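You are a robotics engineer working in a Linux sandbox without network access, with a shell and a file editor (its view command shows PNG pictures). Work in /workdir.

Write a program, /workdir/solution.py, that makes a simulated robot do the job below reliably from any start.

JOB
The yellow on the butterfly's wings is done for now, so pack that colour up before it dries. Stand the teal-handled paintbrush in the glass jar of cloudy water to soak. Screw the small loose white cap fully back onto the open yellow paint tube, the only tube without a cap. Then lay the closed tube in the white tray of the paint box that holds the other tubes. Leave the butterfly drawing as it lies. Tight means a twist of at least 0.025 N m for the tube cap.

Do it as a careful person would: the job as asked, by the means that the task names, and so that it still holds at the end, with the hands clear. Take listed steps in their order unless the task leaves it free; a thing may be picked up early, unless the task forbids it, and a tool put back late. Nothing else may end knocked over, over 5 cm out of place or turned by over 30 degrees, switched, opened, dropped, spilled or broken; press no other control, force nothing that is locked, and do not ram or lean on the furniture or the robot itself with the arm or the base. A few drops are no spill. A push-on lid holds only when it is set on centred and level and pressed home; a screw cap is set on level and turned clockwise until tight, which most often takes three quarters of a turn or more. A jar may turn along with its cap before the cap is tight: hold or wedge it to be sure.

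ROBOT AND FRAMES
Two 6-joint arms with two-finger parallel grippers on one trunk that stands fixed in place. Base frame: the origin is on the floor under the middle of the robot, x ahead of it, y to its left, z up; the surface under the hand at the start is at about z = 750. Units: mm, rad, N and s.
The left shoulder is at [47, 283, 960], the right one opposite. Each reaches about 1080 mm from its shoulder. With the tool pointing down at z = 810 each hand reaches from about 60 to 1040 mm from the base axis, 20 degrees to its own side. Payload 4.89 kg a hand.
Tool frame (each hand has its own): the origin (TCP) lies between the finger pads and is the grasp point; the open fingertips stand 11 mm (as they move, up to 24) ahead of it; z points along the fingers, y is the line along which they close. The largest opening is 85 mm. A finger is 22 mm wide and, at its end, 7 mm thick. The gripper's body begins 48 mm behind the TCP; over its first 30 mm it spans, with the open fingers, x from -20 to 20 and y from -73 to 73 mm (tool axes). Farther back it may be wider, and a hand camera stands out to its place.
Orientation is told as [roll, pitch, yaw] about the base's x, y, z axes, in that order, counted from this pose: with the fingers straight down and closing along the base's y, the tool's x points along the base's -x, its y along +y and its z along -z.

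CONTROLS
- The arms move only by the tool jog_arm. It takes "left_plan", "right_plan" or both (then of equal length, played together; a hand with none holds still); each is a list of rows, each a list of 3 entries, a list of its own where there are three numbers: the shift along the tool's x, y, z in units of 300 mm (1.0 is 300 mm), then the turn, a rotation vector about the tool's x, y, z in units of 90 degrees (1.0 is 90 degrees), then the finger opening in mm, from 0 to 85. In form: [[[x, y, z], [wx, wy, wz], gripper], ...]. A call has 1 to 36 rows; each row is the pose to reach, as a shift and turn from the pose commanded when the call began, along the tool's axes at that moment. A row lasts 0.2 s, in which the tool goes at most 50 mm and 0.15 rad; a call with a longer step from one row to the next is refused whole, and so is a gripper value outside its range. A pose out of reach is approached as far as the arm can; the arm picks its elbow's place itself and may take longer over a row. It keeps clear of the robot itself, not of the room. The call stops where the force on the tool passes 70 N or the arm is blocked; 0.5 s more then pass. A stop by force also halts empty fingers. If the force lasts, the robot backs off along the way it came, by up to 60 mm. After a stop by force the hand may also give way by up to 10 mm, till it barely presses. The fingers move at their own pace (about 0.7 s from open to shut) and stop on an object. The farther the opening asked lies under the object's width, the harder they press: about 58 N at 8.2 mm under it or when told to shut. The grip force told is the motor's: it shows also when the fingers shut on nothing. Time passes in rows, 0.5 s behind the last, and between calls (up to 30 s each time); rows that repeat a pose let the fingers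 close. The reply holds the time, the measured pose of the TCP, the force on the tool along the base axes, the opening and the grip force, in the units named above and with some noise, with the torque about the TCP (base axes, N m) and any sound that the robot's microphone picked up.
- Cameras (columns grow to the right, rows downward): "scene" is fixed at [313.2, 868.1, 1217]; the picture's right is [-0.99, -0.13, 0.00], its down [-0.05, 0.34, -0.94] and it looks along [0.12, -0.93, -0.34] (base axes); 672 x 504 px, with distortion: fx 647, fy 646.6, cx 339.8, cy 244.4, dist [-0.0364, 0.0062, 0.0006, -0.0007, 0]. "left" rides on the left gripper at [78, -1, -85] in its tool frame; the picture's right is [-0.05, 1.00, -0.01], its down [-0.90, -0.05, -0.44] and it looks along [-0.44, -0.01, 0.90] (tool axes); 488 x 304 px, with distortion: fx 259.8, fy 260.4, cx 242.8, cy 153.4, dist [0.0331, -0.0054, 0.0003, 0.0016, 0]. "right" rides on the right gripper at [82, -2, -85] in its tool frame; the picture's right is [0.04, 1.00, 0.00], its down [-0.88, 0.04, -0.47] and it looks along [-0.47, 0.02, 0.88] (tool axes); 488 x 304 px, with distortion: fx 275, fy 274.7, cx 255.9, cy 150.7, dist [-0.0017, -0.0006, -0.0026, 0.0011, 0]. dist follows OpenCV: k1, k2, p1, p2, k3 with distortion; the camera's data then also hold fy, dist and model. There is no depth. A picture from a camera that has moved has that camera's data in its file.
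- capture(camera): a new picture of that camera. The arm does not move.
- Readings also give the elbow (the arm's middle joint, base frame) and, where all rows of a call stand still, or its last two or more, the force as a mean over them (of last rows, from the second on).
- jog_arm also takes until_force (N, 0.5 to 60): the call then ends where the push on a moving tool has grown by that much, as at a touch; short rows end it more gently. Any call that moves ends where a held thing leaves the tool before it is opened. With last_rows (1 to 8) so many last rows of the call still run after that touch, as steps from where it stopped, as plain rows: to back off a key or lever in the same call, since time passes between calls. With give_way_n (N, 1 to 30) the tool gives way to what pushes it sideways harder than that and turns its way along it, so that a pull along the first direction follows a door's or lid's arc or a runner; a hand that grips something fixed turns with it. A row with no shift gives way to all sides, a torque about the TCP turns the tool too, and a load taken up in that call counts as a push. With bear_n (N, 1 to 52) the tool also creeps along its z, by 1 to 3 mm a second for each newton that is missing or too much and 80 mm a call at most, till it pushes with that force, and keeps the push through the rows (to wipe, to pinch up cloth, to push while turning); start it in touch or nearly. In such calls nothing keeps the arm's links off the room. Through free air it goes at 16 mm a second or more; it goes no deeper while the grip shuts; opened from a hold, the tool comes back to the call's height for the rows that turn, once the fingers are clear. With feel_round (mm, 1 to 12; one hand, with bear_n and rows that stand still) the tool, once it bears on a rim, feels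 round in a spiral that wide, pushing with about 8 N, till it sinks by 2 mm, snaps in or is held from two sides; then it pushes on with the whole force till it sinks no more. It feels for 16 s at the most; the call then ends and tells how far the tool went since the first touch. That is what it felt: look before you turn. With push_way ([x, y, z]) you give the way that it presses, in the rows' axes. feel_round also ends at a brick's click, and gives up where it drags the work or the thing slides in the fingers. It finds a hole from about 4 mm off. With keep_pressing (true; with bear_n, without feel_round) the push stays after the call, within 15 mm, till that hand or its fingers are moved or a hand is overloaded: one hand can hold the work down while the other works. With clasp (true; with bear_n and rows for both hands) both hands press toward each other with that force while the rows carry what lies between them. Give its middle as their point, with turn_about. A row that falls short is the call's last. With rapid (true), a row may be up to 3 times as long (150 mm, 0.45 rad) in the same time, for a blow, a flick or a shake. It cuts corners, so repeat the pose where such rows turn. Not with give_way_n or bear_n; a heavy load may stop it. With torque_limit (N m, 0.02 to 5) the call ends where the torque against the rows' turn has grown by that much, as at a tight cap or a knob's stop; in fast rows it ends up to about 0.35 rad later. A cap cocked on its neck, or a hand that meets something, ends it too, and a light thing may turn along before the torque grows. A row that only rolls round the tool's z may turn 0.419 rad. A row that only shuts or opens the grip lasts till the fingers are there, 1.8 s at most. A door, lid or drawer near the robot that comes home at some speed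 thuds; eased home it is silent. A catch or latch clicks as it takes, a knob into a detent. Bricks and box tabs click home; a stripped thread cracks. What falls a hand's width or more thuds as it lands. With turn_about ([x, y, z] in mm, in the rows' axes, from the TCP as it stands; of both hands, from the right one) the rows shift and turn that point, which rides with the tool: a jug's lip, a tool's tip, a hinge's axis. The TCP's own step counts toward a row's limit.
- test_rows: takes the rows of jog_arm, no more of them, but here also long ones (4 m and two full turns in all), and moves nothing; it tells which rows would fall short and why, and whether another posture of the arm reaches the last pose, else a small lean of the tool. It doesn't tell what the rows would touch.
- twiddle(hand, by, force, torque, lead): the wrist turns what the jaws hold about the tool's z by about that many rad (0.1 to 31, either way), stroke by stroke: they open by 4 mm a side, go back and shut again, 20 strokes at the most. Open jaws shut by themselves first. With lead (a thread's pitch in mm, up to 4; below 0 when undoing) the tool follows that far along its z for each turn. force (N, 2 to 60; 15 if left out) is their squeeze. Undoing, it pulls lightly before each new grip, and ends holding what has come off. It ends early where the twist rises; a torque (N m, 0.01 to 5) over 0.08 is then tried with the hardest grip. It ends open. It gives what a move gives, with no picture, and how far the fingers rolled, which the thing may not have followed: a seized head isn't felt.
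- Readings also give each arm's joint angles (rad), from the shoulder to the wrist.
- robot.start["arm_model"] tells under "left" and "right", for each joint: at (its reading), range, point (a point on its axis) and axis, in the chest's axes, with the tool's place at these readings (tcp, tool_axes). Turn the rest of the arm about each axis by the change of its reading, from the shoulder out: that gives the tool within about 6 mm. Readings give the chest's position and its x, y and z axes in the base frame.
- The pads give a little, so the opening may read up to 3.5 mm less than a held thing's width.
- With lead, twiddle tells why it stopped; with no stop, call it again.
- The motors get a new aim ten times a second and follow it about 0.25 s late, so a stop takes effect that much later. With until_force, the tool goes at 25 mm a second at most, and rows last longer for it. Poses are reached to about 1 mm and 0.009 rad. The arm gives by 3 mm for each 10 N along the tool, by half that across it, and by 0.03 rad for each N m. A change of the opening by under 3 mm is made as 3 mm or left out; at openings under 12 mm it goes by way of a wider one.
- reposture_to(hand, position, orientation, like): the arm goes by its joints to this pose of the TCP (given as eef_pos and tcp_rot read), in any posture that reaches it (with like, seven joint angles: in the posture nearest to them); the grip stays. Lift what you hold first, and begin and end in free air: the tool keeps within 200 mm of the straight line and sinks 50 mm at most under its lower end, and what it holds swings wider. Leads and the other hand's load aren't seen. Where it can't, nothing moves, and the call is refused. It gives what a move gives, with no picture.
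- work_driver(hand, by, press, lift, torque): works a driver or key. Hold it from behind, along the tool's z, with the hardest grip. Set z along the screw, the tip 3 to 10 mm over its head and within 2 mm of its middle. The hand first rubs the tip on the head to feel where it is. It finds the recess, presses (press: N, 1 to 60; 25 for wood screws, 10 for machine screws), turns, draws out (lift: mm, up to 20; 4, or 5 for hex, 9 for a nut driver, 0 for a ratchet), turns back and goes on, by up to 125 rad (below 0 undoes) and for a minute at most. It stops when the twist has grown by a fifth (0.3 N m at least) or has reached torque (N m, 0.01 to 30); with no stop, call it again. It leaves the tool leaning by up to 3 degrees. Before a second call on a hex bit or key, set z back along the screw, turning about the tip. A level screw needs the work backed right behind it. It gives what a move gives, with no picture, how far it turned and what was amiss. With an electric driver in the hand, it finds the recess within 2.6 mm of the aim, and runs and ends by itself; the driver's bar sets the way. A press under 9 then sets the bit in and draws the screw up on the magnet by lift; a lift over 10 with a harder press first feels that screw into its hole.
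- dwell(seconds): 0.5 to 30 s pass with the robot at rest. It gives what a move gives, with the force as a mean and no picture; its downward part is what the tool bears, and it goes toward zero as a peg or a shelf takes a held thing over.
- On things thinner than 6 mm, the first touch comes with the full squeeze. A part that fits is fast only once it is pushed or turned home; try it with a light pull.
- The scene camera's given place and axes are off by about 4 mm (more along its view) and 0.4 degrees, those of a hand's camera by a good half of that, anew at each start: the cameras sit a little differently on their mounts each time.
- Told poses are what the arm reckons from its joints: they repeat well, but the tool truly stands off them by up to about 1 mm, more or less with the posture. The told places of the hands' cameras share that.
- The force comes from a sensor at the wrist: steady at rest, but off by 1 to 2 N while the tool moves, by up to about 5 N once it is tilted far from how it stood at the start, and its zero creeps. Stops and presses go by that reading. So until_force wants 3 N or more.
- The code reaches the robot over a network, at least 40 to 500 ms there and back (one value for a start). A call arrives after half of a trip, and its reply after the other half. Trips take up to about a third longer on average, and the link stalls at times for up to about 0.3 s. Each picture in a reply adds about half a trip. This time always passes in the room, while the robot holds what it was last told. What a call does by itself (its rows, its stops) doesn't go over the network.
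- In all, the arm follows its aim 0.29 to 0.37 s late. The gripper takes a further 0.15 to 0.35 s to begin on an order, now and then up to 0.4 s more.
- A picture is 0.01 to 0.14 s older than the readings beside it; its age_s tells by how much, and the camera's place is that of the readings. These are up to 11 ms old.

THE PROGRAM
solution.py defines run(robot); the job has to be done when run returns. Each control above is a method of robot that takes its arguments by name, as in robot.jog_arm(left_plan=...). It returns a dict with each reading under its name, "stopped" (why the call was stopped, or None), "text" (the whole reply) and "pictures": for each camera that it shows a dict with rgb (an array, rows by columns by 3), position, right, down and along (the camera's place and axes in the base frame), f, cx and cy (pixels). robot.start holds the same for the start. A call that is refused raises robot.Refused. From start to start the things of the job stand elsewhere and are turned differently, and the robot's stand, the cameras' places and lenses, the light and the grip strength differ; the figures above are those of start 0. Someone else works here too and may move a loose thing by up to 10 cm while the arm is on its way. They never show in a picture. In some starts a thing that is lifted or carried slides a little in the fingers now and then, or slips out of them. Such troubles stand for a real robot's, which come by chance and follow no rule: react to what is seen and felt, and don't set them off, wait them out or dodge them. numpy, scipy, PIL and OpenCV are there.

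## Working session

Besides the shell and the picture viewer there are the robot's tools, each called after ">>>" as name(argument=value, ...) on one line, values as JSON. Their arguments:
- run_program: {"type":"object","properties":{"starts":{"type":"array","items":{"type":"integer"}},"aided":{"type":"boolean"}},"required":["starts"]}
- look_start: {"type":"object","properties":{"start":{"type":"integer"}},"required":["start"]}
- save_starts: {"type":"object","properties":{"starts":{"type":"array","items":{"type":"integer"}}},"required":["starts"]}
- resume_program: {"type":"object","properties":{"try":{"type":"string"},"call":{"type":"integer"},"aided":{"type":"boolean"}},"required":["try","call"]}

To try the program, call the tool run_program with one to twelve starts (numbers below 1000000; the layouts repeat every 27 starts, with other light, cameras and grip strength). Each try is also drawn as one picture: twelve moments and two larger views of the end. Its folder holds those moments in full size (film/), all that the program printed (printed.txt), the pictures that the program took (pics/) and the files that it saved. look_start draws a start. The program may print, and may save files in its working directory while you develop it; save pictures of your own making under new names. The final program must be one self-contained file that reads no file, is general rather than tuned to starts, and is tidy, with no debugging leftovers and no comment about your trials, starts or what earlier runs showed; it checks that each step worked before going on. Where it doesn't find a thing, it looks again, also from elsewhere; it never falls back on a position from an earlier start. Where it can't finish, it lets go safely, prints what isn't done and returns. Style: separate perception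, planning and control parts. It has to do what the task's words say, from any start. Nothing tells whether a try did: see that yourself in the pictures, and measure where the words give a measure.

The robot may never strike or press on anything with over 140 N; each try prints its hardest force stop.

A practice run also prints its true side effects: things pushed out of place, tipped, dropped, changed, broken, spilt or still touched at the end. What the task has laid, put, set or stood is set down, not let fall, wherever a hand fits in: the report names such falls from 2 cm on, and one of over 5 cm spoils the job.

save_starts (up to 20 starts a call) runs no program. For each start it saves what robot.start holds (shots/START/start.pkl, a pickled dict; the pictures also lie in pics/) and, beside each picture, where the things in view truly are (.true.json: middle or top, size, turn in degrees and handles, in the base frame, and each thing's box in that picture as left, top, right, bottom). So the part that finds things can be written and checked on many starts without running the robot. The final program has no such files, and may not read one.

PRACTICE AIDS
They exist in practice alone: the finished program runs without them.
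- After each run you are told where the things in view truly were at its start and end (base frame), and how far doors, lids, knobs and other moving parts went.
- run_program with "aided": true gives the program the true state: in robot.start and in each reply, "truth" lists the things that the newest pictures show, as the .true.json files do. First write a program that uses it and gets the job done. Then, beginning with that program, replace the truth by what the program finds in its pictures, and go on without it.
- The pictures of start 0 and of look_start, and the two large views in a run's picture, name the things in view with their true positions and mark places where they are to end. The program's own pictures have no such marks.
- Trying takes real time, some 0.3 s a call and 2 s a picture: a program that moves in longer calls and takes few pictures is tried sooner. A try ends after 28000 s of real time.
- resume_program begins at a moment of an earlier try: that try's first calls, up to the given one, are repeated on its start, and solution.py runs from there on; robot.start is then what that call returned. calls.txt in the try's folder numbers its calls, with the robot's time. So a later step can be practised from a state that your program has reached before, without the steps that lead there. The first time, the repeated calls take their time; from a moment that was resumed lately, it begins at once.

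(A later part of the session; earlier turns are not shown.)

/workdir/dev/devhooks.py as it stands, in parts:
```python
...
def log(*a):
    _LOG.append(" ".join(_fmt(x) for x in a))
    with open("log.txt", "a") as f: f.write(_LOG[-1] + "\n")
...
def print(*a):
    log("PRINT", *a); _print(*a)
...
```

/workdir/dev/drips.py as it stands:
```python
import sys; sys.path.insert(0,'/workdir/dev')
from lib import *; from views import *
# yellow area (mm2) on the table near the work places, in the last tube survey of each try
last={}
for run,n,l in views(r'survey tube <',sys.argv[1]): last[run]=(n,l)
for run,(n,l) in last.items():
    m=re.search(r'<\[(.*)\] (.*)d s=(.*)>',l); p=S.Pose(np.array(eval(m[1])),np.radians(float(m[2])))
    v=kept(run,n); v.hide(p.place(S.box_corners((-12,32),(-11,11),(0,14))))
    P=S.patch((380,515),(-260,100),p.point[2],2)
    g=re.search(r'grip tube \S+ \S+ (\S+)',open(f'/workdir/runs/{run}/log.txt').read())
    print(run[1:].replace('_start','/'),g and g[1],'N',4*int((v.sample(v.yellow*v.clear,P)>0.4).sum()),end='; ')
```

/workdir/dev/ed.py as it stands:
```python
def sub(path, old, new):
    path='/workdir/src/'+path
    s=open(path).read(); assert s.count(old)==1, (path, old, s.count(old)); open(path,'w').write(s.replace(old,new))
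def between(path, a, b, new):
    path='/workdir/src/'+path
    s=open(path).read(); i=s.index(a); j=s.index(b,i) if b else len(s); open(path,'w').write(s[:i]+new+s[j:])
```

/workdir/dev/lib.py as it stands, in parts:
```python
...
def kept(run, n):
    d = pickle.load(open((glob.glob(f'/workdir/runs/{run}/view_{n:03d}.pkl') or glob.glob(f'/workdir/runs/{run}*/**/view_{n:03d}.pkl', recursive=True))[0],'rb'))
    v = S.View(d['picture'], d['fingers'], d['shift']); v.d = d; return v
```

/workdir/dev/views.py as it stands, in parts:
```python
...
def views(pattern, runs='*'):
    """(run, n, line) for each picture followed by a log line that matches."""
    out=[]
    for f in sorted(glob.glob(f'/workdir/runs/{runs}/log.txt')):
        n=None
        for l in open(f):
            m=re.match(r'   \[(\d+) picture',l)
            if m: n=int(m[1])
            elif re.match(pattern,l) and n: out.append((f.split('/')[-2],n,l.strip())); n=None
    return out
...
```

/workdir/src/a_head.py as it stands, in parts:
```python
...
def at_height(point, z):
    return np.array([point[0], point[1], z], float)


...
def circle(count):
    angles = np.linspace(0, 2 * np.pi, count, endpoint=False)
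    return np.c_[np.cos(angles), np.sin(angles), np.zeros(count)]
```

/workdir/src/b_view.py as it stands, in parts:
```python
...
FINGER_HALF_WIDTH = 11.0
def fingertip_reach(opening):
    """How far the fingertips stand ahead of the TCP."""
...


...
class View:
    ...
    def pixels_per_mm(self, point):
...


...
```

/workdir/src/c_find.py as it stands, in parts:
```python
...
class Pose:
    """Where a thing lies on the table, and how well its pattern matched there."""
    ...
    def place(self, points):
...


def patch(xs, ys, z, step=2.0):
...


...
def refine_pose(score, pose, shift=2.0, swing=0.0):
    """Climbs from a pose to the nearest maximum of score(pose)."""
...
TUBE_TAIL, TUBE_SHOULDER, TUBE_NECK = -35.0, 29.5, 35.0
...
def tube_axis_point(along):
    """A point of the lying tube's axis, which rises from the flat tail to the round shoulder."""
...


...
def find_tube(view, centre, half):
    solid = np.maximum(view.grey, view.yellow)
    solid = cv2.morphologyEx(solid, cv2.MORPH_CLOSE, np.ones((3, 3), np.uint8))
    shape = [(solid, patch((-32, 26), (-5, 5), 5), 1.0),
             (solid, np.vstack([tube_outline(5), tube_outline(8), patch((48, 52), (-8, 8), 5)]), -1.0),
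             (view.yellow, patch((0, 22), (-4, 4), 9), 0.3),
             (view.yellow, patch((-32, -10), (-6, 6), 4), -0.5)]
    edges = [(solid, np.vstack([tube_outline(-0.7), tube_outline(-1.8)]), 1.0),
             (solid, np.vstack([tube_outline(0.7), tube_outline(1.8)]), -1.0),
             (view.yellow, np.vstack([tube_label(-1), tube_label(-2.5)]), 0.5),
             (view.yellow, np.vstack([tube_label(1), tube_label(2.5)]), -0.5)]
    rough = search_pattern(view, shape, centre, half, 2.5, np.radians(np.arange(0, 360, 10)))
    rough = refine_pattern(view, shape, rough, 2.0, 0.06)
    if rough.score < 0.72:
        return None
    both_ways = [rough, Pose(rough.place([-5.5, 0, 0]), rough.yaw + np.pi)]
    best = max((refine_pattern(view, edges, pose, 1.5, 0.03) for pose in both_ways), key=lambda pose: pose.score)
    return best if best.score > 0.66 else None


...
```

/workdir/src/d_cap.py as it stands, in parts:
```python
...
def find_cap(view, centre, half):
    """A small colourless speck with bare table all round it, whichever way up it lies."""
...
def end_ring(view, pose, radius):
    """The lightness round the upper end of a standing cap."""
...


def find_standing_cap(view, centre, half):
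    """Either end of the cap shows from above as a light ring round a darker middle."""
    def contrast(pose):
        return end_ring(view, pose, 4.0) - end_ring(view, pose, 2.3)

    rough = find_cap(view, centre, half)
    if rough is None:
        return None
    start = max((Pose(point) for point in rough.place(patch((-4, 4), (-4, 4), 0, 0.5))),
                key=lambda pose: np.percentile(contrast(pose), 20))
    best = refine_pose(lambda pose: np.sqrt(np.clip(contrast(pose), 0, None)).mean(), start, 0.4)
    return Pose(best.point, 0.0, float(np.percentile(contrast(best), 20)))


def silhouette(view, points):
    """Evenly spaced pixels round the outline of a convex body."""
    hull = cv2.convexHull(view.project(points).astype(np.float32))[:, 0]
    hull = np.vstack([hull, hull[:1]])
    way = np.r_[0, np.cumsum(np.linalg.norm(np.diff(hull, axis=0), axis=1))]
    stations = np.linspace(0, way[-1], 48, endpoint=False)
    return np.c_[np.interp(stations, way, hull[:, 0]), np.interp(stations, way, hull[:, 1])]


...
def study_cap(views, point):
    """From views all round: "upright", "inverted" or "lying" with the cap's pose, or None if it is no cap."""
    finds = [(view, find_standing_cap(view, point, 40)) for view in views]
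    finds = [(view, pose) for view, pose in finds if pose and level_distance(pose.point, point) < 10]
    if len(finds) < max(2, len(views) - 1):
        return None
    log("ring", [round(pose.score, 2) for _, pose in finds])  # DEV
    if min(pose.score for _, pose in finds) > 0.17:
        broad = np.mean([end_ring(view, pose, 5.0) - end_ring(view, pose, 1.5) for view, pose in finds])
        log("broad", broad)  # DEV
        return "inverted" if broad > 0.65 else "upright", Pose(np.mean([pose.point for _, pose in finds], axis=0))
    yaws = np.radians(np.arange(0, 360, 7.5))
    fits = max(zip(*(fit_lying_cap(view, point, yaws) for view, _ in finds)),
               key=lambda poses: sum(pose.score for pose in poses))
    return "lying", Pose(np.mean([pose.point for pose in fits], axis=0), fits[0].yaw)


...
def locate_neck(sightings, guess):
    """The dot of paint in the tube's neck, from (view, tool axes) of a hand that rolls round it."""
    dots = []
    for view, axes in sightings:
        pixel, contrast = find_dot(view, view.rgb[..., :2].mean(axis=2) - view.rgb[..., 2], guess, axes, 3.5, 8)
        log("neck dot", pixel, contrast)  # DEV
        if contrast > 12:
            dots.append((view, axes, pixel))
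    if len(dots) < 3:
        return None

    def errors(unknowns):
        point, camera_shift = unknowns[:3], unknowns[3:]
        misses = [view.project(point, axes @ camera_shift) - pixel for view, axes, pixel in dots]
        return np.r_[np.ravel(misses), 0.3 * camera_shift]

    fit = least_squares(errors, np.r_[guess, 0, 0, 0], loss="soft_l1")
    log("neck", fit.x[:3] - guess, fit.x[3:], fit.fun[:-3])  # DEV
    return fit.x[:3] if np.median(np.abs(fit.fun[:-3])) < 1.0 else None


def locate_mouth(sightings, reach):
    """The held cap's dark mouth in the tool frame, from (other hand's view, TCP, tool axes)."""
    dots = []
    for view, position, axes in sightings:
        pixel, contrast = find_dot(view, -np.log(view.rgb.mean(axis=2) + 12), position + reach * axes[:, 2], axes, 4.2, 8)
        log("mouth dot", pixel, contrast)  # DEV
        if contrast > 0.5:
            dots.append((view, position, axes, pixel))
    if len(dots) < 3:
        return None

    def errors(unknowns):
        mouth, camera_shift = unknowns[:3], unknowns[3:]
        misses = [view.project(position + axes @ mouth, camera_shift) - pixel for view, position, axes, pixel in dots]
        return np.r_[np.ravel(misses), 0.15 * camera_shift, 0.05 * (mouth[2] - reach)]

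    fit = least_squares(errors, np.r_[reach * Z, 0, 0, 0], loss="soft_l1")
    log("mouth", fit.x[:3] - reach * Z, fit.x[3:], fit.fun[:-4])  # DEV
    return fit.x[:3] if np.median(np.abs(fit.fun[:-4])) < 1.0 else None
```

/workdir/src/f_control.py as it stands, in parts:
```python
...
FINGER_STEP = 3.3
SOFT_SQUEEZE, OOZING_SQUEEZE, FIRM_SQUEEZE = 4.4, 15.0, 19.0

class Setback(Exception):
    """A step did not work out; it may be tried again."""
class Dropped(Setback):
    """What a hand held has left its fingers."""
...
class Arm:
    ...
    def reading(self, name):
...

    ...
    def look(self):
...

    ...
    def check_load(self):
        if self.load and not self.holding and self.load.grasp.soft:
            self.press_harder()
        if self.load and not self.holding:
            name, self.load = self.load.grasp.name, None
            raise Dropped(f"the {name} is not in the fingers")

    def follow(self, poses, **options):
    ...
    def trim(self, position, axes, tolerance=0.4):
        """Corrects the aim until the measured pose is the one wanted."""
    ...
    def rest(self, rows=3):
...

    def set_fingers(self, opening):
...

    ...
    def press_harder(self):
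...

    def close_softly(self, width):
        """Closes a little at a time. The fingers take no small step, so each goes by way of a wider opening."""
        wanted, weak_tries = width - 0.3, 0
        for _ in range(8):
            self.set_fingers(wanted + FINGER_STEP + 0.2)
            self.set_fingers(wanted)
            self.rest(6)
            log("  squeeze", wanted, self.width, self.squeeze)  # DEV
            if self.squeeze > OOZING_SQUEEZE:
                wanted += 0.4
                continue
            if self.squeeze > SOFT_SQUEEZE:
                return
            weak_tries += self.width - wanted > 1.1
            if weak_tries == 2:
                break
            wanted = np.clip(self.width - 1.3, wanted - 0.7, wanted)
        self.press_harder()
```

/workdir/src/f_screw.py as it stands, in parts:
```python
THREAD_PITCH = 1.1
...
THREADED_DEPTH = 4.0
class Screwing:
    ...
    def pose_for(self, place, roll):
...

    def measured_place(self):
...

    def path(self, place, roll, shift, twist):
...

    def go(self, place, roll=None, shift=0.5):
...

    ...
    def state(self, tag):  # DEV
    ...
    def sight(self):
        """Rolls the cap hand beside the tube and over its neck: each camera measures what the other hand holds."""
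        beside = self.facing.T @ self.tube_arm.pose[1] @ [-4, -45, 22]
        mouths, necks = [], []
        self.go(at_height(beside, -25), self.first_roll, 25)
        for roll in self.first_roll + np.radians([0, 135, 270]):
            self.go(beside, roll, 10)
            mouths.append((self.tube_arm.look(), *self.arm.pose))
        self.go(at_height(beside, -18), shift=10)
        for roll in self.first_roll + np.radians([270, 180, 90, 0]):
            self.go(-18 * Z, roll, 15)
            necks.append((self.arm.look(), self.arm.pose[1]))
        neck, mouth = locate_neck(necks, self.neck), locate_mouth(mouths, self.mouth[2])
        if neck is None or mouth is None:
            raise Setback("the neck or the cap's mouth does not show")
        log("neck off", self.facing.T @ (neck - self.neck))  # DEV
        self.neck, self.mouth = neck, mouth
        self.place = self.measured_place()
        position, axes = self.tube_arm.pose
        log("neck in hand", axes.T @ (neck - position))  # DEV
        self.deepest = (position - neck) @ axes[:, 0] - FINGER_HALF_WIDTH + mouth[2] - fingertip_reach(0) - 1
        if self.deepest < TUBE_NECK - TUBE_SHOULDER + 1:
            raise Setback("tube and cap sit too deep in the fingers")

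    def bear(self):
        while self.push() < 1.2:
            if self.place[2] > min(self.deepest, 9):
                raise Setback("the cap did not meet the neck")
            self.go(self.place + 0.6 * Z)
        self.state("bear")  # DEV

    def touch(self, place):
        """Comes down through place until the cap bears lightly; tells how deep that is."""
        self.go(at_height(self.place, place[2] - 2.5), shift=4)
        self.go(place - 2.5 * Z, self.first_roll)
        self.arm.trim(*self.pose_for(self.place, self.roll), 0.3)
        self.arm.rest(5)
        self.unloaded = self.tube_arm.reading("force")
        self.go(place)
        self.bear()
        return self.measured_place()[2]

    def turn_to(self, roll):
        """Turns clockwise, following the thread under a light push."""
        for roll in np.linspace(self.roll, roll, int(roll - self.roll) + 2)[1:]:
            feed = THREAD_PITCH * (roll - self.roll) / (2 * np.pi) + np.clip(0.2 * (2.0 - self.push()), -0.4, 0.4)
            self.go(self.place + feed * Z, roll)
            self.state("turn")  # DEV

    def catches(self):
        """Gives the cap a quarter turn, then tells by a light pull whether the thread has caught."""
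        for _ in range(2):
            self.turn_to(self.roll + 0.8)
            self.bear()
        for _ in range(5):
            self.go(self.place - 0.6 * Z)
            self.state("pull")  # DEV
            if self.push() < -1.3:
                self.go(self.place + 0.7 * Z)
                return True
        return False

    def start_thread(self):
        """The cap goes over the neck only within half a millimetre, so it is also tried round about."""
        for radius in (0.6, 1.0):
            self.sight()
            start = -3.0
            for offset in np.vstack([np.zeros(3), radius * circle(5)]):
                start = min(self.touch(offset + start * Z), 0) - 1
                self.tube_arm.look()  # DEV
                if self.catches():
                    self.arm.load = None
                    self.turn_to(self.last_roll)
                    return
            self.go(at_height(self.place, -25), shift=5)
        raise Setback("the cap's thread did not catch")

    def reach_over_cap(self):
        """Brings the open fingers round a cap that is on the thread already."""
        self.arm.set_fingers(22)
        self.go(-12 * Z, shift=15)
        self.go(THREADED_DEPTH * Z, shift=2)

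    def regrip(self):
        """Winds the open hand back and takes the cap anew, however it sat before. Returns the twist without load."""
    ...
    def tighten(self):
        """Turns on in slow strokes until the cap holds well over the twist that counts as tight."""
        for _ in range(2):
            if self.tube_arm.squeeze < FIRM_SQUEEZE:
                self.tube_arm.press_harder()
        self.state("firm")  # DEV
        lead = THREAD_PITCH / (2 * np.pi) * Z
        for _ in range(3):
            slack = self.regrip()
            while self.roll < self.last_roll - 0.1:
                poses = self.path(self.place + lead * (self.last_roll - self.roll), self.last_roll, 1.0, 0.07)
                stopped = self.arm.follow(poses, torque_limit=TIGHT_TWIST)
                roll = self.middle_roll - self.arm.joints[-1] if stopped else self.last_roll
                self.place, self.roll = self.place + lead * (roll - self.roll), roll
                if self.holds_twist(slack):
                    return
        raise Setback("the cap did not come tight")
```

```bash
cd /workdir
cat > /tmp/e.py <<'EOF'
import sys; sys.path.insert(0,'/workdir/dev')
from ed import *
sub('f_control.py','4.4, 15.0, 19.0','4.6, 11.7, 18.0')
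between('f_control.py','    def close_softly',None,'''    def close_softly(self, width):
        """Closes a little at a time. The fingers take no small step, so each goes by way of a wider opening."""
        wanted = width - 0.3
        for _ in range(10):
            if self.width < wanted + FINGER_STEP:
                self.set_fingers(wanted + 2.5 * FINGER_STEP)
            self.set_fingers(wanted + FINGER_STEP)
            self.set_fingers(wanted)
            self.rest(6)
            log("  squeeze", wanted, self.width, self.squeeze)  # DEV
            if SOFT_SQUEEZE < self.squeeze < OOZING_SQUEEZE:
                return
            wanted += -0.45 if self.squeeze <= SOFT_SQUEEZE else 0.3
        raise Setback("the fingers found no gentle hold")


''')
sub('f_control.py','''        if self.load and not self.holding and self.load.grasp.soft:
            self.press_harder()
        if self.load and not self.holding:
            name, self.load = self.load.grasp.name, None
            raise Dropped(f"the {name} is not in the fingers")
''','''        if not self.load or self.holding:
            return
        name = self.load.grasp.name
        self.press_harder()
        if self.holding:
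            raise Setback(f"the {name} was coming loose in the fingers")
        self.load = None
        raise Dropped(f"the {name} is not in the fingers")
''')
between('f_screw.py','    def touch','    def turn_to','''    def set_on(self, offset):
        self.go(at_height(offset, -7), self.first_roll, 3)
        self.arm.trim(*self.pose_for(self.place, self.roll), 0.3)
        self.arm.rest(5)
        self.unloaded = self.tube_arm.reading("force")
        self.go(self.place + 2.5 * Z)
        self.bear()

''')
between('f_screw.py','    def start_thread','    def reach_over_cap','''    def start_thread(self):
        """A cap that misses the neck drags it aside, so each try begins with a new sighting."""
        for offset in 0.4 * np.vstack([np.zeros((2, 3)), circle(3)]):
            self.sight()
            self.set_on(offset)
            self.tube_arm.look()  # DEV
            if self.catches():
                self.arm.load = None
                self.turn_to(self.last_roll)
                return
            self.go(at_height(self.place, -25), shift=3)
        raise Setback("the cap's thread did not catch")

''')
between('f_screw.py','        self.neck, self.mouth = neck, mouth\n','    def bear','''        self.neck, self.mouth = neck, mouth
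        self.place = self.measured_place()
        position, axes = self.tube_arm.pose
        in_hand = axes.T @ (neck - position)
        log("neck in hand", in_hand)  # DEV
        askew = np.linalg.norm((in_hand - self.tube_arm.load.in_hand(tube_axis_point(TUBE_NECK)))[1:])
        self.deepest = -in_hand[0] - FINGER_HALF_WIDTH + mouth[2] - fingertip_reach(0) - 1
        if askew > 3.5 or self.deepest < THREADED_DEPTH + 1.5:
            raise Setback("tube or cap have shifted too far in the fingers")

''')
sub('f_screw.py','if self.place[2] > min(self.deepest, 9):','if self.place[2] > self.deepest:')
sub('f_screw.py','''        for _ in range(2):
            if self.tube_arm.squeeze < FIRM_SQUEEZE:
                self.tube_arm.press_harder()
        self.state("firm")  # DEV
        lead = THREAD_PITCH / (2 * np.pi) * Z
        for _ in range(3):
            slack = self.regrip()
''','''        lead = THREAD_PITCH / (2 * np.pi) * Z
        for _ in range(3):
            slack = self.regrip()
            while self.tube_arm.squeeze < FIRM_SQUEEZE and self.tube_arm.opening > 10:
                self.tube_arm.press_harder()
            self.state("firm")  # DEV
''')
sub('d_cap.py','''        return np.r_[np.ravel(misses), 0.3 * camera_shift]
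''','''        return np.r_[np.ravel(misses), 0.3 * camera_shift, 0.15 * (point - guess) @ dots[0][1][:, 2]]
''')
sub('d_cap.py','''fit.fun[:-3])  # DEV
    return fit.x[:3] if np.median(np.abs(fit.fun[:-3]))''','''fit.fun[:-4])  # DEV
    return fit.x[:3] if np.median(np.abs(fit.fun[:-4]))''')
between('d_cap.py','def find_standing_cap','def silhouette','''def fit_cap_end(view, centre, half):
    """Either end of a standing cap shows from above as a light ring round a darker middle."""
    def contrast(pose):
        return end_ring(view, pose, 4.0) - end_ring(view, pose, 2.3)

    rough = find_cap(view, centre, half)
    if rough is None:
        return None
    start = max((Pose(point) for point in rough.place(patch((-7, 7), (-7, 7), 0, 0.5))),
                key=lambda pose: np.percentile(contrast(pose), 20))
    best = refine_pose(lambda pose: np.sqrt(np.clip(contrast(pose), 0, None)).mean(), start, 0.4)
    return Pose(best.point, 0.0, float(np.percentile(contrast(best), 20)))


def find_standing_cap(view, centre, half):
    end = fit_cap_end(view, centre, half)
    return end if end and end.score > 0.13 else None


''')
sub('d_cap.py','finds = [(view, find_standing_cap(view, point, 40))','finds = [(view, fit_cap_end(view, point, 40))')
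sub('c_find.py','''    return best if best.score > 0.66 else None
''','''    return best if best.score > np.interp(view.pixels_per_mm(best.point), [0.7, 1.6], [0.42, 0.62]) else None
''')
EOF
python3 /tmp/e.py; cat > /tmp/t.py <<'EOF'
import sys; sys.path.insert(0,'/workdir/dev')
from lib import *; from views import *
from S import *
# ring scores in all the look_round sets
for f in sorted(glob.glob('/workdir/runs/0[12]*/log.txt')):
    run=f.split('/')[-2]; t=open(f).read()
    for m in re.finditer(r'close cap <\[(.*?)\].*\n((?:   \[\d+ picture right\]\n)+)ring (.*)\n(?:broad.*\n)?cap (\w+)',t):
        vs=[kept(run,int(n)) for n in re.findall(r'\[(\d+) pic',m[2])]
        p=np.array(eval(m[1])); r=[fit_cap_end(v,p,40) for v in vs]
        print(run[1:].replace('_start','/'),m[4][:3],sorted(int(100*x.score) if x else -99 for x in r),end='; ')
EOF
python3 /tmp/t.py
```

```text
20/2 upr [28, 30, 46, 56]; 20/2 lyi [5, 7, 11, 12]; 20/2 upr [38, 39, 41, 53]; 20/4 upr [37, 40, 41, 54]; 20/5 upr [29, 33, 35, 39]; 20/7 upr [28, 35, 38, 38]; 21/1 upr [25, 31, 46, 52]; 21/10 upr [21, 36, 47, 54]; 21/11 upr [34, 35, 47, 49]; 21/12 upr [38, 39, 45, 47]; 21/13 upr [26, 32, 34, 34]; 21/3 upr [24, 34, 34, 49]; 21/8 upr [32, 35, 41, 48]; 21/9 upr [28, 33, 34, 37]; 21/9 upr [23, 40, 41, 50]; 25/11 upr [33, 38, 46, 50]; 25/11 upr [32, 40, 43, 64]; 25/14 upr [21, 28, 29, 39]; 25/15 upr [24, 30, 35, 46]; 25/16 upr [29, 35, 37, 48]; 25/3 upr [24, 31, 31, 49]; 25/9 upr [32, 35, 36, 38]; 
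```

```bash
cd /workdir && wc -l src/*.py && cat dev/build.sh dev/devhooks.py
```

```text
   63 src/a_head.py
  125 src/b_view.py
  309 src/c_find.py
  158 src/d_cap.py
  179 src/e_plan.py
  170 src/f_control.py
  186 src/f_screw.py
  173 src/g_bench.py
  243 src/h_job.py
 1606 total
#!/bin/bash
# build.sh [final] : concatenates src into solution.py (dev build keeps "# DEV" lines and the hooks)
cd /workdir
if [ "$1" = final ]; then cat src/*.py | grep -v '# DEV$' > solution.py
else cat src/*.py dev/devhooks.py $1 > solution.py; fi
python3 -c "import ast;ast.parse(open('/workdir/solution.py').read())" && wc -l solution.py


import pickle, time
_LOG = []
def _fmt(a):
    if isinstance(a, Pose): return f"<{np.round(a.point, 1).tolist()} {np.degrees(a.yaw):.1f}d s={a.score:.2f}>"
    if isinstance(a, np.ndarray): return str(np.round(a.astype(float), 2).tolist())
    if isinstance(a, (float, np.floating)): return f"{a:.2f}"
    return str(a)
def log(*a):
    _LOG.append(" ".join(_fmt(x) for x in a))
    with open("log.txt", "a") as f: f.write(_LOG[-1] + "\n")
_print = print
def print(*a):
    log("PRINT", *a); _print(*a)
_N = [0]
def trace(link, control, arguments):
    _N[0] += 1
    r = link.readings
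    extra = [l[:160] for l in r["text"].split("\n") if l and not l.startswith(("left_", "right_", "chest", "clock", "left joints", "right joints"))]
    if extra: log(f"   [{_N[0]} t={r['clock']}]", *extra, "| w", r["left_gripper_width"], r["right_gripper_width"], "f", r["left_grasp_force"], r["right_grasp_force"])
    with open("trace.txt", "a") as f:
        f.write(f"{_N[0]} t={r['clock']} {list(arguments)} " + " ".join(f"{s[0].upper()} {r[s+'_eef_pos']} F{r[s+'_force']} w{r[s+'_gripper_width']} g{r[s+'_grasp_force']}" for s in ("left", "right")) + f" {r['stopped'] or ''}\n")
_picture, _view_init, _LAST = Link.picture, View.__init__, {}
def _pic(self, camera):
    _N[0] += 1
    log(f"   [{_N[0]} picture {camera}]")
    _LAST.update(side=camera, readings={k: v for k, v in self.readings.items() if k not in ("pictures", "text")})
    return _picture(self, camera)
def _init(self, picture, hidden=(), shift=0.0):
    with open(f"view_{_N[0]:03d}.pkl", "wb") as f:
        pickle.dump(dict(picture=picture, fingers=hidden, shift=shift, **_LAST), f)
    _view_init(self, picture, hidden, shift)
Link.picture, View.__init__ = _pic, _init
```

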